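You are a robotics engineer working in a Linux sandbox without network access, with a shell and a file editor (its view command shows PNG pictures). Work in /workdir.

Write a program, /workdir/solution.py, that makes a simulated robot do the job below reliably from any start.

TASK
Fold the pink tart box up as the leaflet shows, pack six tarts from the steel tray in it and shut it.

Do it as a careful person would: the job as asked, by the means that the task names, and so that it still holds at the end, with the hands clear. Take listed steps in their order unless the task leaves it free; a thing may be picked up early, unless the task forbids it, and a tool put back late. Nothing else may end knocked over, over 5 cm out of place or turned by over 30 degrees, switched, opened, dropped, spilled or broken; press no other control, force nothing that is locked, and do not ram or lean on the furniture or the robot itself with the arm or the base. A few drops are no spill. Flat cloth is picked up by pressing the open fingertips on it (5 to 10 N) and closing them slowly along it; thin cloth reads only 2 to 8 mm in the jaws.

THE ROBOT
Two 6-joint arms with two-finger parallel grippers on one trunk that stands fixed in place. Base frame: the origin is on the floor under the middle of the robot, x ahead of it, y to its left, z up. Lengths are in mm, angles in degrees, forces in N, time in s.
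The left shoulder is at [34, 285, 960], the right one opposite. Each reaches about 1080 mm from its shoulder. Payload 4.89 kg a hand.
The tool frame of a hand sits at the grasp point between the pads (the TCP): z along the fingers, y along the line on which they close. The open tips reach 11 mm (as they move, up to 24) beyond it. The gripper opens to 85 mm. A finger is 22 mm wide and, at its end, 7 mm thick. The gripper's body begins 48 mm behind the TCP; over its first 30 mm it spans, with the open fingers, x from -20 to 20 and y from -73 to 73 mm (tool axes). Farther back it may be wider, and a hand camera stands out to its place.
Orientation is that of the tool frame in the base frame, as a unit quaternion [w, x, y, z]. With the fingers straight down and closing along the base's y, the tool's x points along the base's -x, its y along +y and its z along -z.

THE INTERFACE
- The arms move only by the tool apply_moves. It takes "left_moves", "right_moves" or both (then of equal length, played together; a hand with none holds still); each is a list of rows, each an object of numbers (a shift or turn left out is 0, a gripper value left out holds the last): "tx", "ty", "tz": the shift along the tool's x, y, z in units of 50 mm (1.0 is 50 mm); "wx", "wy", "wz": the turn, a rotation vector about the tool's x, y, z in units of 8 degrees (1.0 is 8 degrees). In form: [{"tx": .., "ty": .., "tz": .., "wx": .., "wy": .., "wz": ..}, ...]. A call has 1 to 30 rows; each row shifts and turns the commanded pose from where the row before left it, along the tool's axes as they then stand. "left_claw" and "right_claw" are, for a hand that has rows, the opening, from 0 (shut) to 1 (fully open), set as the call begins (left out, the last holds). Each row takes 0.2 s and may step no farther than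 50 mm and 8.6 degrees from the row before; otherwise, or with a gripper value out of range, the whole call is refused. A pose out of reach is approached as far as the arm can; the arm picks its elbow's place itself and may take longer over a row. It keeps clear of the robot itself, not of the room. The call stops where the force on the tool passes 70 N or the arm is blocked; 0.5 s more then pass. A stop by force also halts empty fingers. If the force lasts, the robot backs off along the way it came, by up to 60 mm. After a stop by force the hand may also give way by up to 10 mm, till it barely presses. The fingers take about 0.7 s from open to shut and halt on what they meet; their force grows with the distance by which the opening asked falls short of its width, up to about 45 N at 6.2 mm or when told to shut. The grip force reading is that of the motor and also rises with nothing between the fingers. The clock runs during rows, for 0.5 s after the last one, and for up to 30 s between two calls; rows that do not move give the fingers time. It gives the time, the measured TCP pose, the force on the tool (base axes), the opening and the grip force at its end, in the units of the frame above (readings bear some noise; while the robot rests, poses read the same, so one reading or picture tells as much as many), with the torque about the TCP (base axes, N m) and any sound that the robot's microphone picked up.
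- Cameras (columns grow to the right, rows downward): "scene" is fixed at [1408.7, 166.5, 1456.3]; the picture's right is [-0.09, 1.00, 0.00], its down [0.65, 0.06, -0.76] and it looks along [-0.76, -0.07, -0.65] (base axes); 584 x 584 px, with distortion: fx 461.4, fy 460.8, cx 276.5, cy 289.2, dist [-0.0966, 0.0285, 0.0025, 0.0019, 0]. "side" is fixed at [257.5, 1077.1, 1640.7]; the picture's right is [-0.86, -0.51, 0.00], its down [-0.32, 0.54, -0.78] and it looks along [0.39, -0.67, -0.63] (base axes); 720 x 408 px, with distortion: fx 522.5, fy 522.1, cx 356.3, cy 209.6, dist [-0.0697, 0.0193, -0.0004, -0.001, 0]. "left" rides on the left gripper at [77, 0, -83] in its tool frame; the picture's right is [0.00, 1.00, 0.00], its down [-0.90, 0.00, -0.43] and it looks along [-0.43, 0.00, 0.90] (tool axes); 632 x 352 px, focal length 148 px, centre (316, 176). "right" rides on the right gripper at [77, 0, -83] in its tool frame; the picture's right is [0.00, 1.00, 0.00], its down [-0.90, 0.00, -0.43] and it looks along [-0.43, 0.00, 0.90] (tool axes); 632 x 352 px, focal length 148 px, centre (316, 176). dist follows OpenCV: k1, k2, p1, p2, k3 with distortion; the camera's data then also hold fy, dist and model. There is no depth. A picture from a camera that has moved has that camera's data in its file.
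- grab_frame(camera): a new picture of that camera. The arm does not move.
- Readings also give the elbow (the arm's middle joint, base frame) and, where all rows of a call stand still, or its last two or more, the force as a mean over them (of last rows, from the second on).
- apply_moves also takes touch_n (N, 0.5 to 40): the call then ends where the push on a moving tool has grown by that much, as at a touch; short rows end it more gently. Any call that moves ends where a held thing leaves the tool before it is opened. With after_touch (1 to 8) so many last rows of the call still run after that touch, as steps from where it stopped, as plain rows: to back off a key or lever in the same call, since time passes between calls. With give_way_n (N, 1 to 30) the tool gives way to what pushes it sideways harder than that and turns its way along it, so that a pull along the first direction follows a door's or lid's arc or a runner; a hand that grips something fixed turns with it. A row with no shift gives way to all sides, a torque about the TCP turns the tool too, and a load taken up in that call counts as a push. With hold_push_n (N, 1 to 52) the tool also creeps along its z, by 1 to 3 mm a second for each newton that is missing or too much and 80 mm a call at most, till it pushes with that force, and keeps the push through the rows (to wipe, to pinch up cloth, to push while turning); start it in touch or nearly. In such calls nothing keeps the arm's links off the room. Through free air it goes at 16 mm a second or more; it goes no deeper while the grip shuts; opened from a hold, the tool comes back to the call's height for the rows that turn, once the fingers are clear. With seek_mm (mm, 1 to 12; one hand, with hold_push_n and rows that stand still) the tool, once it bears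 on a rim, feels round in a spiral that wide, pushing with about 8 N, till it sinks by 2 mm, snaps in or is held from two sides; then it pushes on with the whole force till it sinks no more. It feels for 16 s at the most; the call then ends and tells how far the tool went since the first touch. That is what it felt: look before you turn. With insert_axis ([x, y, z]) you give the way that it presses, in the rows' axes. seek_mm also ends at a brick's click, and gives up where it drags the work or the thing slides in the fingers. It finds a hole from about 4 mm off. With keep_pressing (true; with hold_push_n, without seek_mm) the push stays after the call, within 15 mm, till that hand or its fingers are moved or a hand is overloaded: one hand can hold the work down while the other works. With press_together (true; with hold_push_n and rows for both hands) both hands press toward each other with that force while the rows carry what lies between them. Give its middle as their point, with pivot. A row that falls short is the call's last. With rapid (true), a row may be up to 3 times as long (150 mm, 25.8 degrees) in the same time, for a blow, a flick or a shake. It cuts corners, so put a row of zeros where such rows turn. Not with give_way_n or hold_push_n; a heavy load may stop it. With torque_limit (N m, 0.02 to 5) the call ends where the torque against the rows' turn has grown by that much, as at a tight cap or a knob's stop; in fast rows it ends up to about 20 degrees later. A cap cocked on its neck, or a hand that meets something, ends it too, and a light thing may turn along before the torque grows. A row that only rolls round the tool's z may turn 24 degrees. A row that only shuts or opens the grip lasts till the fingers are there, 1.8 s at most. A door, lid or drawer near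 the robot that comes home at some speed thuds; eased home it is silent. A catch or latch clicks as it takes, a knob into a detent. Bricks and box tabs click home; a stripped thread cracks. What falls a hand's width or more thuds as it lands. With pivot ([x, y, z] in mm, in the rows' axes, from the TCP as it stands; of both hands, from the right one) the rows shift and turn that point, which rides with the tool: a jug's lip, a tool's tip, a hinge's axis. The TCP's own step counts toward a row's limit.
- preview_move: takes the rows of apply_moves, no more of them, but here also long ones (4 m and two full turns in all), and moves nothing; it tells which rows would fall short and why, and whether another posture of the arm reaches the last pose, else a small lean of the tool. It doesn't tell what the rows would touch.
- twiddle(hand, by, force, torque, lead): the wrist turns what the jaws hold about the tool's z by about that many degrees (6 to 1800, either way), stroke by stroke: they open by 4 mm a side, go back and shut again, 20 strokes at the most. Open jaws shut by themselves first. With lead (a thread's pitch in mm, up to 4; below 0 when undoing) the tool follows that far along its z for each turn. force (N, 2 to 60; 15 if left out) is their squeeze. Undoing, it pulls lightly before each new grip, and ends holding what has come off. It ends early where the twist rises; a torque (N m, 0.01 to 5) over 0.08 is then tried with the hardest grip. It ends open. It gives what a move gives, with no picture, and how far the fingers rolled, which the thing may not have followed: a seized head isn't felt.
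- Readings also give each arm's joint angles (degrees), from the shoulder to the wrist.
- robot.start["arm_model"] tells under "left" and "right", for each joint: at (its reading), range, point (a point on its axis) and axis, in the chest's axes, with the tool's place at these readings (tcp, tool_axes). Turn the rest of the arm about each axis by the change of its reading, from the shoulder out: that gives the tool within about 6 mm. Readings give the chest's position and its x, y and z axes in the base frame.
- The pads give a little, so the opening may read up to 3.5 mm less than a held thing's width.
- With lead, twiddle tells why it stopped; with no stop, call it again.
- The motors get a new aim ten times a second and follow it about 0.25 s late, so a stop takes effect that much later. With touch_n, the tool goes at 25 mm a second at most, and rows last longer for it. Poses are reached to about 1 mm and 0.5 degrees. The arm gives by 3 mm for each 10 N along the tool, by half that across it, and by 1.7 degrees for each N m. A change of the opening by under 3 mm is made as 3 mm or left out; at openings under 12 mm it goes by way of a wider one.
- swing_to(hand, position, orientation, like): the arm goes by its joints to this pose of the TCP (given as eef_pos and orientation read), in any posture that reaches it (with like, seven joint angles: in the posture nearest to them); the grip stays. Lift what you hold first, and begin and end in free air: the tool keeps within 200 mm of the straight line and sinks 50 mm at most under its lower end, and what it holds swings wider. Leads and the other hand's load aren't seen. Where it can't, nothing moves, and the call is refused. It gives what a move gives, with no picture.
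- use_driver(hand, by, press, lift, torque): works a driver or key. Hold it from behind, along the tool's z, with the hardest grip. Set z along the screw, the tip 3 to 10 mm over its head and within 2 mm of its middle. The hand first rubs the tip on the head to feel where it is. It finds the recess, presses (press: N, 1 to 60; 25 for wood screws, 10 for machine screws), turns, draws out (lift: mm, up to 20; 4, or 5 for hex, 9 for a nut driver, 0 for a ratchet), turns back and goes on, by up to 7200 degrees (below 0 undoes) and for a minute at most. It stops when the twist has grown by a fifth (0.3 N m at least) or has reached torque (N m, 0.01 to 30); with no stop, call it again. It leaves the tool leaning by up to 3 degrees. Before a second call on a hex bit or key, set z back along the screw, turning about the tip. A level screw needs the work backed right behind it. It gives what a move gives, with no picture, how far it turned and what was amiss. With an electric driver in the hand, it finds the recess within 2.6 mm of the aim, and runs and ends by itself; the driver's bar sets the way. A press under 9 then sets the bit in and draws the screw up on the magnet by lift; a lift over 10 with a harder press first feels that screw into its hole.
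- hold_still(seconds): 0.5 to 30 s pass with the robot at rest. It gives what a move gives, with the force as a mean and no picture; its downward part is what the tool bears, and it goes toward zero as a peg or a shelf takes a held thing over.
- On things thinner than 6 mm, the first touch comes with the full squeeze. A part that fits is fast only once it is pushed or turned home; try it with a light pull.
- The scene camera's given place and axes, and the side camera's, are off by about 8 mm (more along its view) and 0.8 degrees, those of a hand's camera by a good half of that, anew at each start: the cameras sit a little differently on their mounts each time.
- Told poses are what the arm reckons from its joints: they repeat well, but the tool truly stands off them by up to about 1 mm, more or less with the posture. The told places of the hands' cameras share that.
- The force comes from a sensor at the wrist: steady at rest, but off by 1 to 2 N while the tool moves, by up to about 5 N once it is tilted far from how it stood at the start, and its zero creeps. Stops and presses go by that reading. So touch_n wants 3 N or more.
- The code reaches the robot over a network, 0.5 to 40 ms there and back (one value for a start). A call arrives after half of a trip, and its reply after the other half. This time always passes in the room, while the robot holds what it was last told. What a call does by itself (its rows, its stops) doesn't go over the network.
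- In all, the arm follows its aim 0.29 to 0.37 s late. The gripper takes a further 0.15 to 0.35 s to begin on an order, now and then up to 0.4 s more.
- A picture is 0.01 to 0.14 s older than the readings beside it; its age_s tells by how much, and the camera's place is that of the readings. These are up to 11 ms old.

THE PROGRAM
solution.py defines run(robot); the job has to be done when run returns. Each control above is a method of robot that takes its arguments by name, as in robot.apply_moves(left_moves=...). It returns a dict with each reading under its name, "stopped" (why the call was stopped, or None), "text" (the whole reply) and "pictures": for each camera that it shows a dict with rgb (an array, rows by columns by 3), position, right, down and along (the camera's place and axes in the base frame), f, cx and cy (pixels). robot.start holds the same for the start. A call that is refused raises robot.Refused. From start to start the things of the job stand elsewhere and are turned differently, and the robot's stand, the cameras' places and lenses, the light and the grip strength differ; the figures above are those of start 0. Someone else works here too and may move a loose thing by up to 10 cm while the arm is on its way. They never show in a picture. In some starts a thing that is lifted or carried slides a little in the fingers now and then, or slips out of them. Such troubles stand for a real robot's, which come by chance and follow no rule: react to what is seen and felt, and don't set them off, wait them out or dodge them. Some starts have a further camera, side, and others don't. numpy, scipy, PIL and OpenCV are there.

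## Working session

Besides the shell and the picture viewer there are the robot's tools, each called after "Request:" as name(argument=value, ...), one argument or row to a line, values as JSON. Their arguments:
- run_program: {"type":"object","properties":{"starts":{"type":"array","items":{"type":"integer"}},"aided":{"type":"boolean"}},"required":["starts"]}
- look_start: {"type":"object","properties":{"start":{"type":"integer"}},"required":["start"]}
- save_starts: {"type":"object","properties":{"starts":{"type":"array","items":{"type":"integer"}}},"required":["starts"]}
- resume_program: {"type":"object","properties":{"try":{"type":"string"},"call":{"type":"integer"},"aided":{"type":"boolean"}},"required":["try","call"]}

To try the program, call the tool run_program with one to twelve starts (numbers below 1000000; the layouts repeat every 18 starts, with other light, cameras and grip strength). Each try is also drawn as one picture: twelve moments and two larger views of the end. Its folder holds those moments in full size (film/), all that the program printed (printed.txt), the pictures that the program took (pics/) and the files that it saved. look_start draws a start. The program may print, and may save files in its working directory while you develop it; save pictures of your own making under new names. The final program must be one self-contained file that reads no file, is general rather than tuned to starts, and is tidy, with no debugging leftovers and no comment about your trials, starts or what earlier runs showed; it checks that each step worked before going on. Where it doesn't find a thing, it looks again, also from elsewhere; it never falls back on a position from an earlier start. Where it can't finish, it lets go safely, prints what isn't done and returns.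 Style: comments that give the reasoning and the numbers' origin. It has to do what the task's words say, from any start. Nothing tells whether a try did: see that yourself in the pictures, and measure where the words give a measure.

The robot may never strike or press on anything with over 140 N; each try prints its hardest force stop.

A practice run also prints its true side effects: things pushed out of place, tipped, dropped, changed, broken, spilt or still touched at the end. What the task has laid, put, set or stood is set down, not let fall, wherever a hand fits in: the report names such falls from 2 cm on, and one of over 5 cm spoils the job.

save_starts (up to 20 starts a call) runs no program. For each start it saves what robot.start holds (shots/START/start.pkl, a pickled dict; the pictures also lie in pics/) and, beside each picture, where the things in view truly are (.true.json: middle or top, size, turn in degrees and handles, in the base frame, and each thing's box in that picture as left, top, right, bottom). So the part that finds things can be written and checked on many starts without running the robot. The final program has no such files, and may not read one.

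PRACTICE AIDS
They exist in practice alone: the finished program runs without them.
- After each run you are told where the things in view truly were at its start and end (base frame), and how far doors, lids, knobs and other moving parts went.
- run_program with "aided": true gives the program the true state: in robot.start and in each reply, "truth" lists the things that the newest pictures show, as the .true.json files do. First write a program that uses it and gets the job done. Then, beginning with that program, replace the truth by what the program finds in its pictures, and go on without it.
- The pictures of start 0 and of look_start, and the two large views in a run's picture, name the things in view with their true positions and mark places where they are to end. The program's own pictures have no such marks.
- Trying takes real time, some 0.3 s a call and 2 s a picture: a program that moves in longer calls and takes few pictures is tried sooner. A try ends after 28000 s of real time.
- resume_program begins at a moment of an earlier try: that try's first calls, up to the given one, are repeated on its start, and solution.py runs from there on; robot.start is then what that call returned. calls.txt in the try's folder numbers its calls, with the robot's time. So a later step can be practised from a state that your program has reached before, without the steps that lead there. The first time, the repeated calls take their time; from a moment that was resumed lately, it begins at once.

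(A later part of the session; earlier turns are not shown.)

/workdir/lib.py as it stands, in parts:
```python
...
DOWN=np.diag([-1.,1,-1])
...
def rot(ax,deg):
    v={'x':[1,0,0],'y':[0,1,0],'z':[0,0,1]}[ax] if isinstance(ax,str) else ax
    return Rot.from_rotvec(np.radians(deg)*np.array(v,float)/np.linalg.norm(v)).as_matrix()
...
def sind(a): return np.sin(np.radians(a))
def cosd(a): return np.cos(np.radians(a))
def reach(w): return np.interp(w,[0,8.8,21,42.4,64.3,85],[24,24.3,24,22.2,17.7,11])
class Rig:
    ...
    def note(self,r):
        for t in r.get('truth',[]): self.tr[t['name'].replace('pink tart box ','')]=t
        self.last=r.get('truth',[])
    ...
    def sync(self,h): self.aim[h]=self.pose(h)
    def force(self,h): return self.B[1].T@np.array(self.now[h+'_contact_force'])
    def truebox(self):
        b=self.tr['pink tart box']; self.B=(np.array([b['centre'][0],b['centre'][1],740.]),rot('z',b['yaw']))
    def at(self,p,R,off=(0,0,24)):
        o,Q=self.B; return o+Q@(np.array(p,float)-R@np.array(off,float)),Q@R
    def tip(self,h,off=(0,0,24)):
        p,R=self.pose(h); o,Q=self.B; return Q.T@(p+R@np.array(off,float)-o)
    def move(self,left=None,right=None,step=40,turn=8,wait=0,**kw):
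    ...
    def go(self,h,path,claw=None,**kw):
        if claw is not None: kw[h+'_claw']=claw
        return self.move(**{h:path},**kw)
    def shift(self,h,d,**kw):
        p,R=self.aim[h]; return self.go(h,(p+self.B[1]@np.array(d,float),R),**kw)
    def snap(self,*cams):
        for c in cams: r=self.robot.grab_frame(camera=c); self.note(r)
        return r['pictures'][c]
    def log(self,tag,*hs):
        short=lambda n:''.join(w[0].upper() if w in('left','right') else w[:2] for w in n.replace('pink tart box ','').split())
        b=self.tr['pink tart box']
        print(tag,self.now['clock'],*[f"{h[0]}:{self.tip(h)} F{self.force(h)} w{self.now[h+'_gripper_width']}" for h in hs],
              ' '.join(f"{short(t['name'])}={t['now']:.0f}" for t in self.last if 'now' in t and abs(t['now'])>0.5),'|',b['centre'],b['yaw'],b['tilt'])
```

Request:
run_program(
  starts=[9],
  aided=true,
)

```text
start 9: the program ran to its end; ended at 104 s after 52 calls; force stops 0; side effects: tart box is still touched; picture: runs/009_start9/film.png
truly, at the start (base frame, mm): pink tart box middle [780.0, 136.0, 741.0], turned -10.0 degrees; tart middle [772.0, -214.0, 754.0], turned 85.0 degrees; pink tart box inside top [780.0, 138.0, 742.0], turned -10.0 degrees; tart middle [750.0, -138.0, 754.0], turned 131.0 degrees; tart middle [673.0, -160.0, 754.0], turned 108.0 degrees; tart middle [795.0, -290.0, 754.0], turned 39.0 degrees; tart middle [696.0, -236.0, 754.0], turned 62.0 degrees; tart middle [718.0, -312.0, 754.0], turned 16.0 degrees; pink tart box left front ear middle [637.0, 58.0, 741.0], turned to -0.0 degrees (shut 90.0, open 0.0); pink tart box left side middle [654.0, 158.0, 741.0], turned to 0.0 degrees (shut 90.0, open 0.0); pink tart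 box left back ear middle [672.0, 258.0, 741.0], turned to 0.0 degrees (shut 90.0, open 0.0); pink tart box front wall middle [762.0, 36.0, 741.0], turned to -0.0 degrees (shut 90.0, open 0.0); pink tart box wall top middle [757.0, 7.0, 741.0], turned to -0.0 degrees (shut 90.0, open 0.0); steel tray middle [734.0, -225.0, 746.0], turned 16.0 degrees; pink tart box inner wall middle [752.0, -21.0, 741.0], turned to -0.0 degrees (shut 90.0, open 0.0); pink tart box back wall middle [798.0, 237.0, 741.0], turned to -0.0 degrees (shut 90.0, open 0.0)
truly, at the end (base frame, mm): pink tart box middle [782.0, 136.0, 741.0], turned -10.0 degrees; tart middle [772.0, -214.0, 754.0], turned 85.0 degrees; pink tart box inside top [782.0, 137.0, 742.0], turned -10.0 degrees; tart middle [750.0, -138.0, 754.0], turned 131.0 degrees; tart middle [673.0, -160.0, 754.0], turned 108.0 degrees; tart middle [795.0, -290.0, 754.0], turned 39.0 degrees; tart middle [696.0, -236.0, 754.0], turned 62.0 degrees; tart middle [718.0, -312.0, 754.0], turned 16.0 degrees; pink tart box front wall middle [763.0, 36.0, 741.0], turned to 0.0 degrees (shut 90.0, open 0.0); pink tart box left side middle [656.0, 159.0, 741.0], turned to 0.3 degrees (shut 90.0, open 0.0); pink tart box wall top middle [758.0, 7.0, 741.0], turned to -0.0 degrees (shut 90.0, open 0.0); pink tart box left back ear middle [674.0, 259.0, 741.0], turned to 0.0 degrees (shut 90.0, open 0.0); pink tart box inner wall middle [753.0, -21.0, 741.0], turned to -0.0 degrees (shut 90.0, open 0.0); pink tart box right front ear middle [889.0, 13.0, 741.0], turned to 0.0 degrees (shut 90.0, open 0.0); pink tart box left front ear middle [638.0, 59.0, 741.0], turned to 0.0 degrees (shut 90.0, open 0.0); pink tart box right side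 middle [907.0, 113.0, 741.0], turned to 0.0 degrees (shut 90.0, open 0.0)
truly, parts that move: pink tart box left front ear turns from 90 (shut) to 0 (open) degrees: -0 at the start, -0 to -0 on the way, 0 at the end; pink tart box left side turns from 90 (shut) to 0 (open) degrees: 0 at the start, 0 to 0.4 on the way, 0.3 at the end; pink tart box left back ear turns from 90 (shut) to 0 (open) degrees: 0 at the start, 0 to 0 on the way, 0 at the end; pink tart box front wall turns from 90 (shut) to 0 (open) degrees: -0 at the start, -0 to -0 on the way, 0 at the end; pink tart box wall top turns from 90 (shut) to 0 (open) degrees: -0 at the start, -0 to -0 on the way, -0 at the end; pink tart box inner wall turns from 90 (shut) to 0 (open) degrees: -0 at the start, -0 to -0 on the way, -0 at the end; pink tart box back wall turns from 90 (shut) to 0 (open) degrees: -0 at the start, -0 to -0 on the way, 0 at the end; pink tart box right front ear turns from 90 (shut) to 0 (open) degrees: -0 at the start, -0 to -0 on the way, 0 at the end
pin 9.0 r:[  0.1 -40.2   8.6] F[-5.1 -2.6 25.6] w0.0  | [780.0, 136.0, 741.0] -10.0 0
narrow edge 14.7 l:[-164.4   40.7   -0.4] F[-7.8  1.9  3.4] w0.0  | [781.0, 136.0, 741.0] -10.0 0
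 a15 16.0 l:[-160.2   40.5   13.5] F[-0.5  0.4  0.2] w0.0  | [781.0, 136.0, 741.0] -10.0 0
 free 17.5  | [781.0, 136.0, 741.0] -10.0 0
 flat 22.0  | [781.0, 136.0, 741.0] -10.0 0
narrow edge 26.8 l:[-163.5   40.2   -0.3] F[-4.2 -0.8  0.5] w0.0  | [781.0, 136.0, 741.0] -10.0 0
 a30 28.1 l:[-155.3   39.8   25.9] F[-0.4  0.5 -0.2] w0.0  | [781.0, 136.0, 741.0] -10.0 0
 free 29.5  | [781.0, 136.0, 741.0] -10.0 0
 flat 33.9  | [781.0, 136.0, 741.0] -10.0 0
back edge 40.9 l:[-155.4   40.     1.6] F[-5.1  0.4  6.8] w0.0  | [781.0, 136.0, 741.0] -10.0 0
 a30 42.2 l:[-147.2   39.5   25.8] F[-1.  -0.2 -0.3] w0.0  | [781.0, 136.0, 741.0] -10.0 0
 free 43.6  | [781.0, 136.0, 741.0] -10.0 0
 flat 47.8  | [781.0, 136.0, 741.0] -10.0 0
narrow edge 54.8 l:[-163.3   40.2   -0.3] F[-5.8  1.6  2.7] w0.0  | [781.0, 136.0, 741.0] -10.0 0
 a60 56.7 l:[-135.6   40.1   45.6] F[-0.9  0.3  0.5] w0.0  | [781.0, 136.0, 741.0] -10.0 0
 free 58.1  | [781.0, 136.0, 741.0] -10.0 0
x-115 61.7 l:[-125.7   40.5   29.9] F[-0.7  0.6  0.4] w0.0  | [781.0, 136.0, 741.0] -10.0 0
x-150 63.6 l:[-160.8   41.2   29.7] F[-0.5  0.4 -0.2] w0.0  | [781.0, 136.0, 741.0] -10.0 0
x-102 65.7 l:[-112.6   40.1   34.9] F[-1.3  0.4  0.6] w0.0  | [781.0, 136.0, 741.0] -10.0 0
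x-150 67.7 l:[-160.7   41.1   34.4] F[0.1 0.8 0.7] w0.0  | [781.0, 136.0, 741.0] -10.0 0
x-90 70.2 l:[-100.7   40.5   29.4] F[-1.1  0.   0.4] w0.0  | [781.0, 136.0, 741.0] -10.0 0
x-150 72.5 l:[-161.    40.3   30.3] F[-0.  -0.4  0.6] w0.0  | [781.0, 136.0, 741.0] -10.0 0
x-80 75.1 l:[-90.9  40.4  25.1] F[-0.7  0.1  0.6] w0.0  | [782.0, 136.0, 741.0] -10.0 0
x-150 77.6 l:[-160.    40.7   24.7] F[-0.7  0.4  0.6] w0.0  | [782.0, 136.0, 741.0] -10.0 0
x-70 80.5 l:[-80.3  40.8  19.2] F[-1.1 -0.4  1.1] w0.0  | [782.0, 136.0, 741.0] -10.0 0
x-150 83.1 l:[-160.3   40.7   19.6] F[-0.1  0.2  0.5] w0.0  | [782.0, 136.0, 741.0] -10.0 0
wait 83.1  | [782.0, 136.0, 741.0] -10.0 0
wait 83.1  | [782.0, 136.0, 741.0] -10.0 0
```

```bash
cd /workdir; cat > e.py <<'EOF'
def run(robot):
    r=Rig(robot); r.truebox()
    RL=rot('z',0)@DOWN
    RR=rot('x',40)@rot('z',90)@DOWN
    r.move(left=r.at([-165,40,120],RL),right=r.at([20,-40,120],RR),left_claw=1,right_claw=0)
    r.move(left=r.at([-172,40,30],RL),right=r.at([20,-40,20],RR))
    r.shift('right',[0,0,-30],step=2,touch_n=4); r.go('right',r.aim['right'],wait=5,hold_push_n=35,keep_pressing=True,insert_axis=list(map(float,r.aim['right'][1].T@[0,0,-1.]))); r.log('pin','right')
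    def trial(R,off,pre,tag,top,da):
        r.truebox()
        r.go('left',r.at([-160,40,30],R,off))
        r.go('left',r.at([-160,40,6],R,off))
        r.shift('left',[0,0,-15],step=2,touch_n=3)
        r.shift('left',[6+pre,0,0],step=3); out=f"{tag} pre{pre} da{da} {r.tip('left',off)} F{r.force('left')}"
        p0=r.aim['left'][0]; L=53
        def arc(a): return (p0+r.B[1]@np.array([L*(1-cosd(a)),0,L*sind(a)]),r.aim['left'][1])
        r.go('left',[arc(a) for a in np.arange(da,top+.01,da)]); out+=f" -> {r.tip('left',off)} F{r.force('left')} ang {r.tr['left side']['now']} w{r.now['left_gripper_width']}"
        r.shift('left',[-12,0,0],wait=1); print(out,'free',r.tr['left side']['now'])
        if r.tr['left side']['now']>.3:
            r.go('left',[r.at([-170,40,50],R,off),r.at([-140,40,50],R,off)])
            r.go('left',r.at([-140,40,.5],R,off),step=12); r.go('left',r.at([-140,40,30],R,off))
    R=rot('y',-3)@rot('z',90)@DOWN; off=(0,42.5,11)
    for pre,da in ((2,1),(4,1),(7,1),(4,3),(7,3),(4,.5)): trial(R,off,pre,'pad',12,da)
    r.go('left',r.at([-160,40,40],R,off),claw=0)
    for pre,da in ((2,1),(4,1),(7,1),(7,3),(4,.5)): trial(RL,(-11,0,24),pre,'narrow',12,da)
EOF
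cat lib.py e.py > solution.py
```

```text
(no output)
```

Request:
run_program(
  starts=[9],
  aided=true,
)

```text
start 9: the program ran to its end; ended at 117 s after 71 calls; force stops 0; side effects: tart box is still touched; picture: runs/010_start9/film.png
truly, at the start (base frame, mm): pink tart box middle [780.0, 136.0, 741.0], turned -10.0 degrees; tart middle [772.0, -214.0, 754.0], turned 85.0 degrees; pink tart box inside top [780.0, 138.0, 742.0], turned -10.0 degrees; tart middle [750.0, -138.0, 754.0], turned 131.0 degrees; tart middle [673.0, -160.0, 754.0], turned 108.0 degrees; tart middle [795.0, -290.0, 754.0], turned 39.0 degrees; tart middle [696.0, -236.0, 754.0], turned 62.0 degrees; tart middle [718.0, -312.0, 754.0], turned 16.0 degrees; pink tart box left front ear middle [637.0, 58.0, 741.0], turned to -0.0 degrees (shut 90.0, open 0.0); pink tart box left side middle [654.0, 158.0, 741.0], turned to 0.0 degrees (shut 90.0, open 0.0); pink tart box left back ear middle [672.0, 258.0, 741.0], turned to 0.0 degrees (shut 90.0, open 0.0); pink tart box front wall middle [762.0, 36.0, 741.0], turned to -0.0 degrees (shut 90.0, open 0.0); pink tart box wall top middle [757.0, 7.0, 741.0], turned to -0.0 degrees (shut 90.0, open 0.0); steel tray middle [734.0, -225.0, 746.0], turned 16.0 degrees; pink tart box inner wall middle [752.0, -21.0, 741.0], turned to -0.0 degrees (shut 90.0, open 0.0); pink tart box back wall middle [798.0, 237.0, 741.0], turned to -0.0 degrees (shut 90.0, open 0.0)
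truly, at the end (base frame, mm): pink tart box middle [788.0, 135.0, 741.0], turned -12.0 degrees; tart middle [772.0, -214.0, 754.0], turned 85.0 degrees; pink tart box inside top [788.0, 136.0, 742.0], turned -12.0 degrees; tart middle [750.0, -138.0, 754.0], turned 131.0 degrees; tart middle [673.0, -160.0, 754.0], turned 108.0 degrees; tart middle [795.0, -290.0, 754.0], turned 39.0 degrees; tart middle [696.0, -236.0, 754.0], turned 62.0 degrees; tart middle [718.0, -312.0, 754.0], turned 16.0 degrees; pink tart box front wall middle [766.0, 35.0, 741.0], turned to 0.0 degrees (shut 90.0, open 0.0); pink tart box left side middle [663.0, 162.0, 741.0], turned to 0.0 degrees (shut 90.0, open 0.0); pink tart box wall top middle [760.0, 7.0, 741.0], turned to 0.0 degrees (shut 90.0, open 0.0); pink tart box left back ear middle [685.0, 261.0, 741.0], turned to 0.0 degrees (shut 90.0, open 0.0); pink tart box inner wall middle [754.0, -21.0, 741.0], turned to -0.0 degrees (shut 90.0, open 0.0); pink tart box right front ear middle [891.0, 8.0, 741.0], turned to 0.0 degrees (shut 90.0, open 0.0); pink tart box right side middle [912.0, 108.0, 741.0], turned to 0.0 degrees (shut 90.0, open 0.0); pink tart box left front ear middle [642.0, 62.0, 741.0], turned to 0.0 degrees (shut 90.0, open 0.0)
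truly, parts that move: pink tart box left front ear turns from 90 (shut) to 0 (open) degrees: -0 at the start, -0 to -0 on the way, 0 at the end; pink tart box left side turns from 90 (shut) to 0 (open) degrees: 0 at the start, 0 to 10.9 on the way, 0 at the end; pink tart box left back ear turns from 90 (shut) to 0 (open) degrees: 0 at the start, 0 to 0 on the way, 0 at the end; pink tart box front wall turns from 90 (shut) to 0 (open) degrees: -0 at the start, -0 to -0 on the way, 0 at the end; pink tart box wall top turns from 90 (shut) to 0 (open) degrees: -0 at the start, -0 to -0 on the way, 0 at the end; pink tart box inner wall turns from 90 (shut) to 0 (open) degrees: -0 at the start, -0 to -0 on the way, -0 at the end; pink tart box back wall turns from 90 (shut) to 0 (open) degrees: -0 at the start, -0 to -0 on the way, 0 at the end; pink tart box right front ear turns from 90 (shut) to 0 (open) degrees: -0 at the start, -0 to -0 on the way, 0 at the end
pin 10.7 r:[ 19.8 -40.2   8.6] F[-9.5 -6.4 36.1] w0.0  | [780.0, 136.0, 741.0] -10.0 0
pad pre2 da1 [-153.5   40.3   -0.3] F[-4.3  0.9  2.2] -> [-151.2   40.4   10.8] F[-1.1  0.3  0.3] ang 0.2 w85.2 free 0.2
pad pre4 da1 [-152.9   40.2   -0.3] F[-9.5  2.1  2.8] -> [-151.2   40.5    8.6] F[-7.9  1.8  0. ] ang 10.1 w85.2 free 0.0
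pad pre7 da1 [-147.6   39.8    2.2] F[-3.2  0.5  5.6] -> [-145.3   39.8   10.9] F[-0.4  0.1  0.6] ang -0.0 w85.2 free -0.0
pad pre4 da3 [-150.5   39.8    2. ] F[-3.2  1.5  4.9] -> [-148.4   40.1   10.5] F[0.2 0.8 0.7] ang -0.0 w85.2 free -0.0
pad pre7 da3 [-151.1   40.7   -0.2] F[-12.    3.3   1.6] -> [-149.6   41.     9.5] F[-10.9   3.8   0.2] ang 10.7 w85.6 free 0.0
pad pre4 da0.5 [-150.2   39.5    1.9] F[-3.8  0.5  4.9] -> [-148.6   39.4   11.5] F[-0.5 -0.5  0.3] ang -0.0 w85.2 free 0.0
narrow pre2 da1 [-154.3   40.4   -0.4] F[-8.2  1.1  2.6] -> [-153.2   40.4    8.7] F[-7.8  0.7  0. ] ang 9.6 w0.0 free -0.0
narrow pre4 da1 [-153.9   39.6   -0.5] F[-14.7   2.    5. ] -> [-152.4   40.2    8.2] F[-10.6   3.6  -0.5] ang 9.5 w0.0 free -0.0
narrow pre7 da1 [-152.5   41.    -0.5] F[-17.7   2.1   6.7] -> [-151.1   41.4    8.1] F[-14.8   3.5   0.1] ang 9.4 w0.0 free -0.0
narrow pre7 da3 [-153.3   40.8   -0.6] F[-20.7   3.1   7.1] -> [-151.3   41.4    8.4] F[-15.3   2.9   0.5] ang 10.0 w0.0 free -0.0
narrow pre4 da0.5 [-154.1   40.1   -0.4] F[-12.    2.7   5.6] -> [-153.    39.8    9.4] F[-10.7   3.3  -0.6] ang 10.9 w0.0 free 0.0
```

```bash
cd /workdir; cat > e.py <<'EOF'
def run(robot):
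    r=Rig(robot); r.truebox()
    RL=rot('z',0)@DOWN
    RR=rot('x',40)@rot('z',90)@DOWN
    r.move(left=r.at([-165,20,120],RL),right=r.at([20,0,120],RR),left_claw=0,right_claw=0)
    r.move(left=r.at([-172,20,30],RL),right=r.at([20,0,20],RR))
    r.shift('right',[0,0,-30],step=2,touch_n=4); r.go('right',r.aim['right'],wait=5,hold_push_n=35,keep_pressing=True,insert_axis=list(map(float,r.aim['right'][1].T@[0,0,-1.])))
    R=RL; off=(-11,0,24); pre=4
    r.go('left',r.at([-160,20,6],R,off))
    r.shift('left',[0,0,-15],step=2,touch_n=3)
    r.shift('left',[6+pre,0,0],step=3)
    p0=r.aim['left'][0]; L=53
    def arc(a): return (p0+r.B[1]@np.array([L*(1-cosd(a)),0,L*sind(a)]),r.aim['left'][1])
    for a0,a1 in ((0,12),(12,24),(24,36),(36,48)):
        r.go('left',[arc(a) for a in np.arange(a0+3,a1+.1,3)]); r.log(f'a{a1}','left')
    def free(x,z): return r.at([x,20,z],RL,off)
    for x,z in ((-115,35),(-150,35),(-102,35),(-150,35),(-90,30),(-150,30),(-80,25),(-150,25),(-70,20),(-150,20),(-62,15),(-150,15)):
        r.go('left',free(x,z),step=10,wait=2); r.log(f'x{x}','left')
    r.snap('side')
    for k in range(2): r.note(robot.hold_still(seconds=10)); r.log('wait')
EOF
cat lib.py e.py > solution.py
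```

```text
(no output)
```

Request:
run_program(
  starts=[9],
  aided=true,
)

```text
start 9: the program ran to its end; ended at 71 s after 26 calls; force stops 0; side effects: tart box is still touched; picture: runs/011_start9/film.png
truly, at the start (base frame, mm): pink tart box middle [780.0, 136.0, 741.0], turned -10.0 degrees; tart middle [772.0, -214.0, 754.0], turned 85.0 degrees; pink tart box inside top [780.0, 138.0, 742.0], turned -10.0 degrees; tart middle [750.0, -138.0, 754.0], turned 131.0 degrees; tart middle [673.0, -160.0, 754.0], turned 108.0 degrees; tart middle [795.0, -290.0, 754.0], turned 39.0 degrees; tart middle [696.0, -236.0, 754.0], turned 62.0 degrees; tart middle [718.0, -312.0, 754.0], turned 16.0 degrees; pink tart box left front ear middle [637.0, 58.0, 741.0], turned to -0.0 degrees (shut 90.0, open 0.0); pink tart box left side middle [654.0, 158.0, 741.0], turned to 0.0 degrees (shut 90.0, open 0.0); pink tart box left back ear middle [672.0, 258.0, 741.0], turned to 0.0 degrees (shut 90.0, open 0.0); pink tart box front wall middle [762.0, 36.0, 741.0], turned to -0.0 degrees (shut 90.0, open 0.0); pink tart box wall top middle [757.0, 7.0, 741.0], turned to -0.0 degrees (shut 90.0, open 0.0); steel tray middle [734.0, -225.0, 746.0], turned 16.0 degrees; pink tart box inner wall middle [752.0, -21.0, 741.0], turned to -0.0 degrees (shut 90.0, open 0.0); pink tart box back wall middle [798.0, 237.0, 741.0], turned to -0.0 degrees (shut 90.0, open 0.0)
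truly, at the end (base frame, mm): pink tart box middle [782.0, 136.0, 741.0], turned -10.0 degrees; tart middle [772.0, -214.0, 754.0], turned 85.0 degrees; pink tart box inside top [782.0, 138.0, 742.0], turned -10.0 degrees; tart middle [750.0, -138.0, 754.0], turned 131.0 degrees; tart middle [673.0, -160.0, 754.0], turned 108.0 degrees; tart middle [795.0, -290.0, 754.0], turned 39.0 degrees; tart middle [696.0, -236.0, 754.0], turned 62.0 degrees; tart middle [718.0, -312.0, 754.0], turned 16.0 degrees; pink tart box left side middle [656.0, 159.0, 741.0], turned to 0.0 degrees (shut 90.0, open 0.0); pink tart box front wall middle [764.0, 36.0, 741.0], turned to 0.0 degrees (shut 90.0, open 0.0); pink tart box left back ear middle [675.0, 259.0, 741.0], turned to 0.0 degrees (shut 90.0, open 0.0); pink tart box right side middle [908.0, 114.0, 741.0], turned to 0.0 degrees (shut 90.0, open 0.0); pink tart box wall top middle [759.0, 7.0, 741.0], turned to -0.0 degrees (shut 90.0, open 0.0); pink tart box back wall middle [800.0, 237.0, 741.0], turned to 0.0 degrees (shut 90.0, open 0.0); pink tart box left front ear middle [639.0, 58.0, 741.0], turned to 0.0 degrees (shut 90.0, open 0.0); pink tart box right front ear middle [889.0, 13.0, 741.0], turned to 0.0 degrees (shut 90.0, open 0.0)
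truly, parts that move: pink tart box left front ear turns from 90 (shut) to 0 (open) degrees: -0 at the start, -0 to -0 on the way, 0 at the end; pink tart box left side turns from 90 (shut) to 0 (open) degrees: 0 at the start, 0 to 0 on the way, 0 at the end; pink tart box left back ear turns from 90 (shut) to 0 (open) degrees: 0 at the start, 0 to 0 on the way, 0 at the end; pink tart box front wall turns from 90 (shut) to 0 (open) degrees: -0 at the start, -0 to -0 on the way, 0 at the end; pink tart box wall top turns from 90 (shut) to 0 (open) degrees: -0 at the start, -0 to -0 on the way, -0 at the end; pink tart box inner wall turns from 90 (shut) to 0 (open) degrees: -0 at the start, -0 to -0 on the way, -0 at the end; pink tart box back wall turns from 90 (shut) to 0 (open) degrees: -0 at the start, -0 to -0 on the way, 0 at the end; pink tart box right side turns from 90 (shut) to 0 (open) degrees: 0 at the start, 0 to 0 on the way, 0 at the end
a12 17.1 l:[-160.    20.3   10.6] F[-0.7  0.4  0.3] w0.0  | [781.0, 136.0, 741.0] -10.0 0
a24 18.6 l:[-156.    20.7   21.7] F[-0.7  0.4  0.2] w0.0  | [782.0, 136.0, 741.0] -10.0 0
a36 20.1 l:[-150.7   20.9   30.8] F[-0.6  0.1  0.3] w0.0  | [782.0, 136.0, 741.0] -10.0 0
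a48 21.5 l:[-143.4   20.9   39. ] F[-0.6 -0.1  0.4] w0.0  | [782.0, 136.0, 741.0] -10.0 0
x-115 23.0 l:[-126.1   19.9   35.2] F[-0.5  0.7  0.5] w0.0  | [782.0, 136.0, 741.0] -10.0 0
x-150 24.9 l:[-161.5   20.3   34.9] F[-0.5  0.3  0.4] w0.0  | [782.0, 136.0, 741.0] -10.0 0
x-102 26.9 l:[-113.7   19.9   35.2] F[-1.4  0.6  0.5] w0.0  | [782.0, 136.0, 741.0] -10.0 0
x-150 29.0 l:[-161.6   20.1   34.8] F[-0.3  0.   0.2] w0.0  | [782.0, 136.0, 741.0] -10.0 0
x-90 31.5 l:[-101.5   20.    30.6] F[-0.5  0.6  0.4] w0.0  | [782.0, 136.0, 741.0] -10.0 0
x-150 33.7 l:[-161.5   20.2   30. ] F[-0.3  0.4  0.5] w0.0  | [782.0, 136.0, 741.0] -10.0 0
x-80 36.4 l:[-92.4  20.4  25.2] F[-1.2  0.3  0.7] w0.0  | [782.0, 136.0, 741.0] -10.0 0
x-150 38.9 l:[-161.9   20.1   25.5] F[0.  1.  0.6] w0.0  | [782.0, 136.0, 741.0] -10.0 0
x-70 41.7 l:[-81.8  20.1  19.9] F[-1.1  0.1  0.7] w0.0  | [782.0, 136.0, 741.0] -10.0 0
x-150 44.4 l:[-162.    20.6   19.9] F[-0.1  0.2  0.9] w0.0  | [782.0, 136.0, 741.0] -10.0 0
x-62 47.2 l:[-73.5  20.   14.6] F[-0.4 -0.3  0.1] w0.0  | [782.0, 136.0, 741.0] -10.0 0
x-150 50.1 l:[-161.7   20.1   14.4] F[-0.5  0.1  0.7] w0.0  | [782.0, 136.0, 741.0] -10.0 0
wait 50.1  | [782.0, 136.0, 741.0] -10.0 0
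wait 50.1  | [782.0, 136.0, 741.0] -10.0 0
```

```bash
cd /workdir; cat >> lib.py <<'EOF'
    def push(self,h,d,n,path=None,**kw):
        ax=list(map(float,self.aim[h][1].T@self.B[1]@np.array(d,float)))
        return self.go(h,path or self.aim[h],hold_push_n=n,insert_axis=ax,**kw)
EOF
cat > e.py <<'EOF'
def run(robot):
    r=Rig(robot); r.truebox()
    RL=rot('z',0)@DOWN
    RR=rot('x',40)@DOWN
    r.move(left=r.at([-165,20,120],RL),right=r.at([20,0,120],RR),left_claw=0,right_claw=0)
    r.move(left=r.at([-172,20,30],RL),right=r.at([20,0,20],RR))
    r.shift('right',[0,0,-30],step=2,touch_n=4); r.push('right',[0,0,-1],40,wait=5,keep_pressing=True); r.log('pin','right')
    R=RL; off=(-11,0,24)
    r.go('left',r.at([-158,20,6],R,off))
    r.shift('left',[0,0,-15],step=2,touch_n=3)
    r.shift('left',[4,0,-.5],step=3); r.log('near','left')
    r.push('left',[1,0,0],14,wait=3,keep_pressing=True); r.log('push','left','right')
    p0=r.aim['left'][0]
    r.push('left',[1,0,0],14,[(p0+[0,0,z],r.aim['left'][1]) for z in (1,2,3,4,6,8,10,12)]); r.log('up','left','right')
    r.go('left',r.aim['left'],wait=2); r.log('still','left')
    r.sync('left')
    def free(x,z): return r.at([x,20,z],RL,off)
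    for x,z in ((-145,14),(-135,20),(-150,20),(-120,30),(-150,30),(-102,35),(-150,35),(-90,30),(-150,30),(-80,25),(-150,25),(-70,20),(-150,20),(-62,15),(-150,15)):
        r.go('left',free(x,z),step=10,wait=2); r.log(f'x{x}','left')
        if r.tr['left side']['now']<1: return
    r.snap('side')
    for k in range(2): r.note(robot.hold_still(seconds=10)); r.log('wait')
EOF
cat lib.py e.py > solution.py
```

```text
(no output)
```

Request:
run_program(
  starts=[9],
  aided=true,
)

```text
start 9: the program ran to its end; ended at 21 s after 11 calls; force stops 0; side effects: tart box is still touched; picture: runs/012_start9/film.png
truly, at the start (base frame, mm): pink tart box middle [780.0, 136.0, 741.0], turned -10.0 degrees; tart middle [772.0, -214.0, 754.0], turned 85.0 degrees; pink tart box inside top [780.0, 138.0, 742.0], turned -10.0 degrees; tart middle [750.0, -138.0, 754.0], turned 131.0 degrees; tart middle [673.0, -160.0, 754.0], turned 108.0 degrees; tart middle [795.0, -290.0, 754.0], turned 39.0 degrees; tart middle [696.0, -236.0, 754.0], turned 62.0 degrees; tart middle [718.0, -312.0, 754.0], turned 16.0 degrees; pink tart box left front ear middle [637.0, 58.0, 741.0], turned to -0.0 degrees (shut 90.0, open 0.0); pink tart box left side middle [654.0, 158.0, 741.0], turned to 0.0 degrees (shut 90.0, open 0.0); pink tart box left back ear middle [672.0, 258.0, 741.0], turned to 0.0 degrees (shut 90.0, open 0.0); pink tart box front wall middle [762.0, 36.0, 741.0], turned to -0.0 degrees (shut 90.0, open 0.0); pink tart box wall top middle [757.0, 7.0, 741.0], turned to -0.0 degrees (shut 90.0, open 0.0); steel tray middle [734.0, -225.0, 746.0], turned 16.0 degrees; pink tart box inner wall middle [752.0, -21.0, 741.0], turned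 to -0.0 degrees (shut 90.0, open 0.0); pink tart box back wall middle [798.0, 237.0, 741.0], turned to -0.0 degrees (shut 90.0, open 0.0)
truly, at the end (base frame, mm): pink tart box middle [783.0, 136.0, 741.0], turned -10.0 degrees; tart middle [772.0, -214.0, 754.0], turned 85.0 degrees; pink tart box inside top [783.0, 137.0, 742.0], turned -10.0 degrees; tart middle [750.0, -138.0, 754.0], turned 131.0 degrees; tart middle [673.0, -160.0, 754.0], turned 108.0 degrees; tart middle [795.0, -290.0, 754.0], turned 39.0 degrees; tart middle [696.0, -236.0, 754.0], turned 62.0 degrees; tart middle [718.0, -312.0, 754.0], turned 16.0 degrees; pink tart box left side middle [657.0, 158.0, 741.0], turned to 0.0 degrees (shut 90.0, open 0.0); pink tart box front wall middle [764.0, 35.0, 741.0], turned to 0.0 degrees (shut 90.0, open 0.0); pink tart box left back ear middle [675.0, 258.0, 741.0], turned to 0.0 degrees (shut 90.0, open 0.0); pink tart box right side middle [908.0, 113.0, 741.0], turned to 0.0 degrees (shut 90.0, open 0.0); pink tart box wall top middle [759.0, 7.0, 741.0], turned to -0.0 degrees (shut 90.0, open 0.0); pink tart box back wall middle [801.0, 236.0, 741.0], turned to 0.0 degrees (shut 90.0, open 0.0); pink tart box left front ear middle [639.0, 58.0, 741.0], turned to 0.0 degrees (shut 90.0, open 0.0); pink tart box right front ear middle [890.0, 13.0, 741.0], turned to 0.0 degrees (shut 90.0, open 0.0)
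truly, parts that move: pink tart box left front ear turns from 90 (shut) to 0 (open) degrees: -0 at the start, -0 to -0 on the way, 0 at the end; pink tart box left side turns from 90 (shut) to 0 (open) degrees: 0 at the start, 0 to 10.8 on the way, 0 at the end; pink tart box left back ear turns from 90 (shut) to 0 (open) degrees: 0 at the start, 0 to 0 on the way, 0 at the end; pink tart box front wall turns from 90 (shut) to 0 (open) degrees: -0 at the start, -0 to -0 on the way, 0 at the end; pink tart box wall top turns from 90 (shut) to 0 (open) degrees: -0 at the start, -0 to -0 on the way, -0 at the end; pink tart box inner wall turns from 90 (shut) to 0 (open) degrees: -0 at the start, -0 to -0 on the way, -0 at the end; pink tart box back wall turns from 90 (shut) to 0 (open) degrees: -0 at the start, -0 to -0 on the way, 0 at the end; pink tart box right side turns from 90 (shut) to 0 (open) degrees: 0 at the start, 0 to 0 on the way, 0 at the end
pin 9.8 r:[19.7 -0.2  4.5] F[-8.2 -5.6 39.9] w0.0  | [780.0, 136.0, 741.0] -10.0 0
near 14.3 l:[-165.    20.8   -0.5] F[-2.   0.7  1.4] w0.0  | [780.0, 136.0, 741.0] -10.0 0
push 15.8 l:[-164.1   20.8   -0.3] F[-12.5   2.2   4.4] w0.0 r:[20.3 -0.1  4.5] F[-5.4 -4.2 39.1] w0.0  | [781.0, 136.0, 741.0] -10.0 0
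up 18.0 l:[-162.8   20.9    9.1] F[-11.1   1.   -0.6] w0.0 r:[20.9  0.   4.7] F[-3.3 -3.4 38.9] w0.0 Lsi=11 | [781.0, 136.0, 741.0] -10.0 0
still 19.3 l:[-162.6   20.9    9.3] F[-11.1   1.3  -0.6] w0.0 Lsi=11 | [781.0, 136.0, 741.0] -10.0 0
x-145 20.6 l:[-152.1   19.3   15.9] F[-0.6  0.2  0.7] w0.0  | [783.0, 136.0, 741.0] -10.0 0
```

```bash
cd /workdir; python3 - <<'EOF'
s=open('e.py').read()
i=s.index("    r.go('left',r.aim['left'],wait=2); r.log('still'"); j=s.index("    def free")
s=s[:i]+'''    L=53
    for a0,a1 in ((12,20),(20,28),(28,36),(36,44)):
        p0=r.aim['left'][0]
        path=[(p0+r.B[1]@np.array([L*(cosd(a0)-cosd(a)),0,L*(sind(a)-sind(a0))]),r.aim['left'][1]) for a in np.arange(a0+2,a1+.1,2)]
        r.push('left',[1,0,0],10,path); r.log(f'a{a1}','left')
        if r.tr['left side']['now']>50: break
    r.sync('left')
'''+s[j:]
s=s.replace("((-145,14),(-135,20),(-150,20),(-120,30),(-150,30),","((-120,30),(-150,30),")
open('e.py','w').write(s)
EOF
cat lib.py e.py > solution.py
```

```text
(no output)
```

Request:
run_program(
  starts=[9],
  aided=true,
)

```text
start 9: the program ran to its end; ended at 25 s after 14 calls; force stops 0; side effects: tart box is still touched; picture: runs/013_start9/film.png
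truly, at the start (base frame, mm): pink tart box middle [780.0, 136.0, 741.0], turned -10.0 degrees; tart middle [772.0, -214.0, 754.0], turned 85.0 degrees; pink tart box inside top [780.0, 138.0, 742.0], turned -10.0 degrees; tart middle [750.0, -138.0, 754.0], turned 131.0 degrees; tart middle [673.0, -160.0, 754.0], turned 108.0 degrees; tart middle [795.0, -290.0, 754.0], turned 39.0 degrees; tart middle [696.0, -236.0, 754.0], turned 62.0 degrees; tart middle [718.0, -312.0, 754.0], turned 16.0 degrees; pink tart box left front ear middle [637.0, 58.0, 741.0], turned to -0.0 degrees (shut 90.0, open 0.0); pink tart box left side middle [654.0, 158.0, 741.0], turned to 0.0 degrees (shut 90.0, open 0.0); pink tart box left back ear middle [672.0, 258.0, 741.0], turned to 0.0 degrees (shut 90.0, open 0.0); pink tart box front wall middle [762.0, 36.0, 741.0], turned to -0.0 degrees (shut 90.0, open 0.0); pink tart box wall top middle [757.0, 7.0, 741.0], turned to -0.0 degrees (shut 90.0, open 0.0); steel tray middle [734.0, -225.0, 746.0], turned 16.0 degrees; pink tart box inner wall middle [752.0, -21.0, 741.0], turned to -0.0 degrees (shut 90.0, open 0.0); pink tart box back wall middle [798.0, 237.0, 741.0], turned to -0.0 degrees (shut 90.0, open 0.0)
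truly, at the end (base frame, mm): pink tart box middle [782.0, 136.0, 741.0], turned -10.0 degrees; tart middle [772.0, -214.0, 754.0], turned 85.0 degrees; pink tart box inside top [782.0, 138.0, 742.0], turned -10.0 degrees; tart middle [750.0, -138.0, 754.0], turned 131.0 degrees; tart middle [673.0, -160.0, 754.0], turned 108.0 degrees; tart middle [795.0, -290.0, 754.0], turned 39.0 degrees; tart middle [696.0, -236.0, 754.0], turned 62.0 degrees; tart middle [718.0, -312.0, 754.0], turned 16.0 degrees; pink tart box left side middle [656.0, 159.0, 741.0], turned to 0.0 degrees (shut 90.0, open 0.0); pink tart box front wall middle [764.0, 36.0, 741.0], turned to 0.0 degrees (shut 90.0, open 0.0); pink tart box left back ear middle [674.0, 259.0, 741.0], turned to 0.0 degrees (shut 90.0, open 0.0); pink tart box right side middle [907.0, 114.0, 741.0], turned to 0.0 degrees (shut 90.0, open 0.0); pink tart box wall top middle [758.0, 7.0, 741.0], turned to -0.0 degrees (shut 90.0, open 0.0); pink tart box back wall middle [800.0, 237.0, 741.0], turned to 0.0 degrees (shut 90.0, open 0.0); pink tart box left front ear middle [638.0, 58.0, 741.0], turned to 0.0 degrees (shut 90.0, open 0.0); pink tart box right front ear middle [889.0, 13.0, 741.0], turned to 0.0 degrees (shut 90.0, open 0.0)
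truly, parts that move: pink tart box left front ear turns from 90 (shut) to 0 (open) degrees: -0 at the start, -0 to -0 on the way, 0 at the end; pink tart box left side turns from 90 (shut) to 0 (open) degrees: 0 at the start, 0 to 10.6 on the way, 0 at the end; pink tart box left back ear turns from 90 (shut) to 0 (open) degrees: 0 at the start, 0 to 0 on the way, 0 at the end; pink tart box front wall turns from 90 (shut) to 0 (open) degrees: -0 at the start, -0 to -0 on the way, 0 at the end; pink tart box wall top turns from 90 (shut) to 0 (open) degrees: -0 at the start, -0 to -0 on the way, -0 at the end; pink tart box inner wall turns from 90 (shut) to 0 (open) degrees: -0 at the start, -0 to -0 on the way, -0 at the end; pink tart box back wall turns from 90 (shut) to 0 (open) degrees: -0 at the start, -0 to -0 on the way, 0 at the end; pink tart box right side turns from 90 (shut) to 0 (open) degrees: 0 at the start, 0 to 0 on the way, 0 at the end
pin 9.6 r:[20.  -0.4  4.4] F[-7.9 -5.4 40.2] w0.0  | [780.0, 136.0, 741.0] -10.0 0
near 14.1 l:[-165.    20.2   -0.4] F[-2.4  0.5  1.1] w0.0  | [780.0, 136.0, 741.0] -10.0 0
push 15.5 l:[-163.8   20.3   -0.4] F[-12.1   2.4   4.2] w0.0 r:[20.8 -0.1  4.4] F[-4.8 -4.1 39.3] w0.0  | [781.0, 136.0, 741.0] -10.0 0
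up 17.8 l:[-162.3   20.7    9.1] F[-11.5   2.   -0.6] w0.0 r:[21.6  0.1  4.5] F[-2.3 -3.5 38.9] w0.0 Lsi=11 | [782.0, 136.0, 741.0] -10.0 0
a20 19.2 l:[-157.8   20.2   18.1] F[-0.5  0.2  0.1] w0.0  | [782.0, 136.0, 741.0] -10.0 0
a28 20.7 l:[-144.4   20.6   25. ] F[-1.4  0.2  0.4] w0.0  | [782.0, 136.0, 741.0] -10.0 0
a36 22.2 l:[-135.3   20.5   31.4] F[-1.   0.2  0.5] w0.0  | [782.0, 136.0, 741.0] -10.0 0
a44 23.6 l:[-123.7   20.5   36.6] F[-1.4 -0.   0.5] w0.0  | [782.0, 136.0, 741.0] -10.0 0
x-120 24.9 l:[-130.4   19.6   30.1] F[-0.8 -0.2  1. ] w0.0  | [782.0, 136.0, 741.0] -10.0 0
```

```bash
cd /workdir; cat > e.py <<'EOF'
def run(robot):
    r=Rig(robot); r.truebox()
    RL=rot('z',0)@DOWN
    RR=rot('x',40)@DOWN
    w=30
    r.move(left=r.at([-165,20,120],RL),right=r.at([20,0,120],RR),left_claw=w/85,right_claw=0)
    r.move(left=r.at([-172,20,30],RL),right=r.at([20,0,20],RR))
    r.shift('right',[0,0,-30],step=2,touch_n=4); r.push('right',[0,0,-1],40,wait=5,keep_pressing=True); r.log('pin','right')
    A=np.array([-11,w/2+7,reach(w)]); Bf=np.array([-11,-w/2-7,reach(w)])
    R=rot('z',-3)@RL
    r.go('left',r.at([-158,22,6],R,A))
    r.shift('left',[0,0,-15],step=2,touch_n=3)
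    r.shift('left',[4,0,-.5],step=3); r.log('near','left')
    r.push('left',[1,0,0],14,wait=3,keep_pressing=True); r.log('push','left')
    def cur(off):
        p,Rw=r.aim['left']; return r.B[1].T@(p+Rw@off-r.B[0])
    a0=cur(A); W=w+14
    r.push('left',[1,0,0],14,[r.at(a0+[0,0,W*sind(f)+.15*f],rot('x',f)@R,A) for f in (1,2,3.5,5,7)]); r.log('roll','left'); print(r.tip('left',A),r.tip('left',Bf))
    a0=cur(A)
    r.push('left',[1,0,0],14,[r.at(a0-[max(0,W*sind(y)),0,0],rot('x',7)@rot('z',y)@RL,A) for y in (-1,1,3)]); r.log('yaw','left'); print(r.tip('left',A),r.tip('left',Bf))
    L=53
    for a0,a1 in ((7,13),(13,21),(21,29),(29,37),(37,45)):
        p0=r.aim['left'][0]
        path=[(p0+r.B[1]@np.array([L*(cosd(a0)-cosd(a)),0,L*(sind(a)-sind(a0))]),r.aim['left'][1]) for a in np.arange(a0+2,a1+.1,2)]
        r.push('left',[1,0,0],12,path); r.log(f'a{a1}','left')
        if r.tr['left side']['now']>50 or r.tr['left side']['now']<1: break
    r.sync('left')
    def free(x,z): return r.at([x,0,z],RL,(-11,0,reach(w)))
    for x,z in ((-120,30),(-150,30),(-102,35),(-150,35),(-90,30),(-150,30),(-80,25),(-150,25),(-70,20),(-150,20),(-62,15),(-150,15)):
        r.go('left',free(x,z),step=10,wait=2); r.log(f'x{x}','left')
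        if r.tr['left side']['now']<1: return
    r.snap('side')
    for k in range(2): r.note(robot.hold_still(seconds=10)); r.log('wait')
EOF
cat lib.py e.py > solution.py
```

```text
(no output)
```

Request:
run_program(
  starts=[9],
  aided=true,
)

```text
start 9: the program ran to its end; ended at 77 s after 30 calls; force stops 0; side effects: tart box is still touched; tart box left side is still touched; picture: runs/014_start9/film.png
truly, at the start (base frame, mm): pink tart box middle [780.0, 136.0, 741.0], turned -10.0 degrees; tart middle [772.0, -214.0, 754.0], turned 85.0 degrees; pink tart box inside top [780.0, 138.0, 742.0], turned -10.0 degrees; tart middle [750.0, -138.0, 754.0], turned 131.0 degrees; tart middle [673.0, -160.0, 754.0], turned 108.0 degrees; tart middle [795.0, -290.0, 754.0], turned 39.0 degrees; tart middle [696.0, -236.0, 754.0], turned 62.0 degrees; tart middle [718.0, -312.0, 754.0], turned 16.0 degrees; pink tart box left front ear middle [637.0, 58.0, 741.0], turned to -0.0 degrees (shut 90.0, open 0.0); pink tart box left side middle [654.0, 158.0, 741.0], turned to 0.0 degrees (shut 90.0, open 0.0); pink tart box left back ear middle [672.0, 258.0, 741.0], turned to 0.0 degrees (shut 90.0, open 0.0); pink tart box front wall middle [762.0, 36.0, 741.0], turned to -0.0 degrees (shut 90.0, open 0.0); pink tart box wall top middle [757.0, 7.0, 741.0], turned to -0.0 degrees (shut 90.0, open 0.0); steel tray middle [734.0, -225.0, 746.0], turned 16.0 degrees; pink tart box inner wall middle [752.0, -21.0, 741.0], turned to -0.0 degrees (shut 90.0, open 0.0); pink tart box back wall middle [798.0, 237.0, 741.0], turned to -0.0 degrees (shut 90.0, open 0.0)
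truly, at the end (base frame, mm): pink tart box middle [782.0, 136.0, 741.0], turned -10.0 degrees; tart middle [772.0, -214.0, 754.0], turned 85.0 degrees; pink tart box inside top [783.0, 138.0, 742.0], turned -10.0 degrees; tart middle [750.0, -138.0, 754.0], turned 131.0 degrees; tart middle [673.0, -160.0, 754.0], turned 108.0 degrees; tart middle [795.0, -290.0, 754.0], turned 39.0 degrees; tart middle [696.0, -236.0, 754.0], turned 62.0 degrees; tart middle [718.0, -312.0, 754.0], turned 16.0 degrees; pink tart box left side middle [658.0, 159.0, 748.0], turned to 14.3 degrees (shut 90.0, open 0.0); pink tart box front wall middle [764.0, 36.0, 741.0], turned to -0.0 degrees (shut 90.0, open 0.0); pink tart box left front ear middle [640.0, 58.0, 748.0], turned to -0.0 degrees (shut 90.0, open 0.0); pink tart box right side middle [908.0, 114.0, 741.0], turned to 0.0 degrees (shut 90.0, open 0.0); pink tart box left back ear middle [676.0, 258.0, 748.0], turned to 0.0 degrees (shut 90.0, open 0.0); pink tart box wall top middle [759.0, 7.0, 741.0], turned to -0.0 degrees (shut 90.0, open 0.0); pink tart box back wall middle [800.0, 237.0, 741.0], turned to 0.0 degrees (shut 90.0, open 0.0); pink tart box right front ear middle [890.0, 14.0, 741.0], turned to 0.0 degrees (shut 90.0, open 0.0)
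truly, parts that move: pink tart box left front ear turns from 90 (shut) to 0 (open) degrees: -0 at the start, -0 to -0 on the way, -0 at the end; pink tart box left side turns from 90 (shut) to 0 (open) degrees: 0 at the start, 0 to 70.3 on the way, 14.3 at the end; pink tart box left back ear turns from 90 (shut) to 0 (open) degrees: 0 at the start, 0 to 0 on the way, 0 at the end; pink tart box front wall turns from 90 (shut) to 0 (open) degrees: -0 at the start, -0 to -0 on the way, -0 at the end; pink tart box wall top turns from 90 (shut) to 0 (open) degrees: -0 at the start, -0 to -0 on the way, -0 at the end; pink tart box inner wall turns from 90 (shut) to 0 (open) degrees: -0 at the start, -0 to -0 on the way, -0 at the end; pink tart box back wall turns from 90 (shut) to 0 (open) degrees: -0 at the start, -0 to -0 on the way, 0 at the end; pink tart box right side turns from 90 (shut) to 0 (open) degrees: 0 at the start, 0 to 0 on the way, 0 at the end
pin 11.3 r:[19.6 -0.2  4.4] F[-8.2 -5.4 40.2] w0.0  | [780.0, 136.0, 741.0] -10.0 0
near 15.7 l:[-166.6    1.7   -0.8] F[-1.8 -0.2  1.4] w30.1  | [780.0, 136.0, 741.0] -10.0 0
push 17.2 l:[-165.5    1.5   -0.8] F[-12.3   1.6   5.4] w30.4  | [781.0, 136.0, 741.0] -10.0 0
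roll 18.9 l:[-164.     2.     1.6] F[-11.5   1.5   1.6] w30.1 Lsi=5 | [781.0, 136.0, 741.0] -10.0 0
[-152.    23.3    4.8] [-154.   -20.4   -0.6]
yaw 20.1 l:[-163.9    0.4    1.5] F[-12.6   2.2   2.7] w30.1 Lsi=5 | [782.0, 136.0, 741.0] -10.0 0
[-153.8   22.6    4.8] [-151.9  -21.    -0.5]
a13 21.4 l:[-163.3    0.6    5.9] F[-12.7   0.8  -0.3] w30.1 Lsi=10 | [782.0, 136.0, 741.0] -10.0 0
a21 22.9 l:[-161.3    0.5   12.8] F[-10.1   2.3   0. ] w29.4 Lsi=18 | [782.0, 136.0, 741.0] -10.0 0
a29 24.3 l:[-158.4    0.6   20.7] F[-9.2  2.   0.8] w29.4 Lsi=27 | [782.0, 136.0, 741.0] -10.0 0
a37 25.8 l:[-154.7    0.5   27.1] F[-8.   1.4  1.8] w30.1 Lsi=35 | [782.0, 136.0, 741.0] -10.0 0
a45 27.2 l:[-149.9    0.4   33. ] F[-7.4  1.   2.2] w30.1 Lsi=44 | [782.0, 136.0, 741.0] -10.0 0
x-120 28.7 l:[-129.1    0.5   29.7] F[-3.4  1.1  1.9] w30.1 Lsi=70 | [782.0, 136.0, 741.0] -10.0 0
x-150 30.4 l:[-157.9    0.2   30.1] F[-0.2 -0.   0.8] w30.1 Lsi=34 | [782.0, 136.0, 741.0] -10.0 0
x-102 32.4 l:[-110.3    0.3   34.6] F[-1.3 -0.2  0.3] w30.1 Lsi=33 | [782.0, 136.0, 741.0] -10.0 0
x-150 34.5 l:[-158.2    0.5   34.6] F[-0.3 -0.1  0.7] w30.1 Lsi=33 | [782.0, 136.0, 741.0] -10.0 0
x-90 37.0 l:[-98.2   0.3  30.1] F[-1.6  0.4  0.6] w30.1 Lsi=33 | [782.0, 136.0, 741.0] -10.0 0
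x-150 39.2 l:[-157.8    0.3   29.8] F[0.3 0.6 0.5] w30.1 Lsi=32 | [782.0, 136.0, 741.0] -10.0 0
x-80 41.9 l:[-87.7   0.9  25.1] F[-1.5  0.1  0.4] w30.1 Lsi=30 | [782.0, 136.0, 741.0] -10.0 0
x-150 44.4 l:[-157.8    0.4   24.6] F[-0.2  0.4  1. ] w30.1 Lsi=26 | [782.0, 136.0, 741.0] -10.0 0
x-70 47.4 l:[-77.3   0.6  20.1] F[-0.9 -0.1  0.6] w30.1 Lsi=25 | [782.0, 136.0, 741.0] -10.0 0
x-150 50.1 l:[-157.7   -0.2   19.7] F[-0.1 -0.   0.7] w30.1 Lsi=20 | [782.0, 136.0, 741.0] -10.0 0
x-62 52.9 l:[-69.3   0.9  14.7] F[-1.3 -0.2  0.5] w30.1 Lsi=25 | [782.0, 136.0, 741.0] -10.0 0
x-150 55.8 l:[-157.5   -0.1   14.4] F[-0.5  0.8  0.6] w30.1 Lsi=14 | [782.0, 136.0, 741.0] -10.0 0
wait 55.8 Lsi=14 | [782.0, 136.0, 741.0] -10.0 0
wait 55.8 Lsi=14 | [782.0, 136.0, 741.0] -10.0 0
```

```bash
cd /workdir; python3 - <<'EOF'
s=open('e.py').read()
i=s.index("    for x,z in ((-120,30)")
s=s[:i]+'''    for x,z in ((-102,25),(-150,15),(-92,25),(-150,15),(-80,25),(-150,15),(-70,22),(-150,15),(-60,16),(-150,15)):
        if x>-140: r.go('left',[free(-120,20),free(x,z)],step=10,wait=2)
        else: r.go('left',[free(-100,25),free(x,z)],step=10,wait=2)
        r.log(f'x{x}','left')
    r.snap('side')
    for k in range(2): r.note(robot.hold_still(seconds=10)); r.log('wait')
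'''
s=s.replace("r.log('near','left')","").replace("; print(r.tip('left',A),r.tip('left',Bf))","").replace("r.log(f'a{a1}','left')","").replace("r.log('push','left')","").replace("r.log('roll','left')","")
open('e.py','w').write(s)
EOF
cat lib.py e.py > solution.py; python3 -m py_compile solution.py
```

```text
(no output)
```

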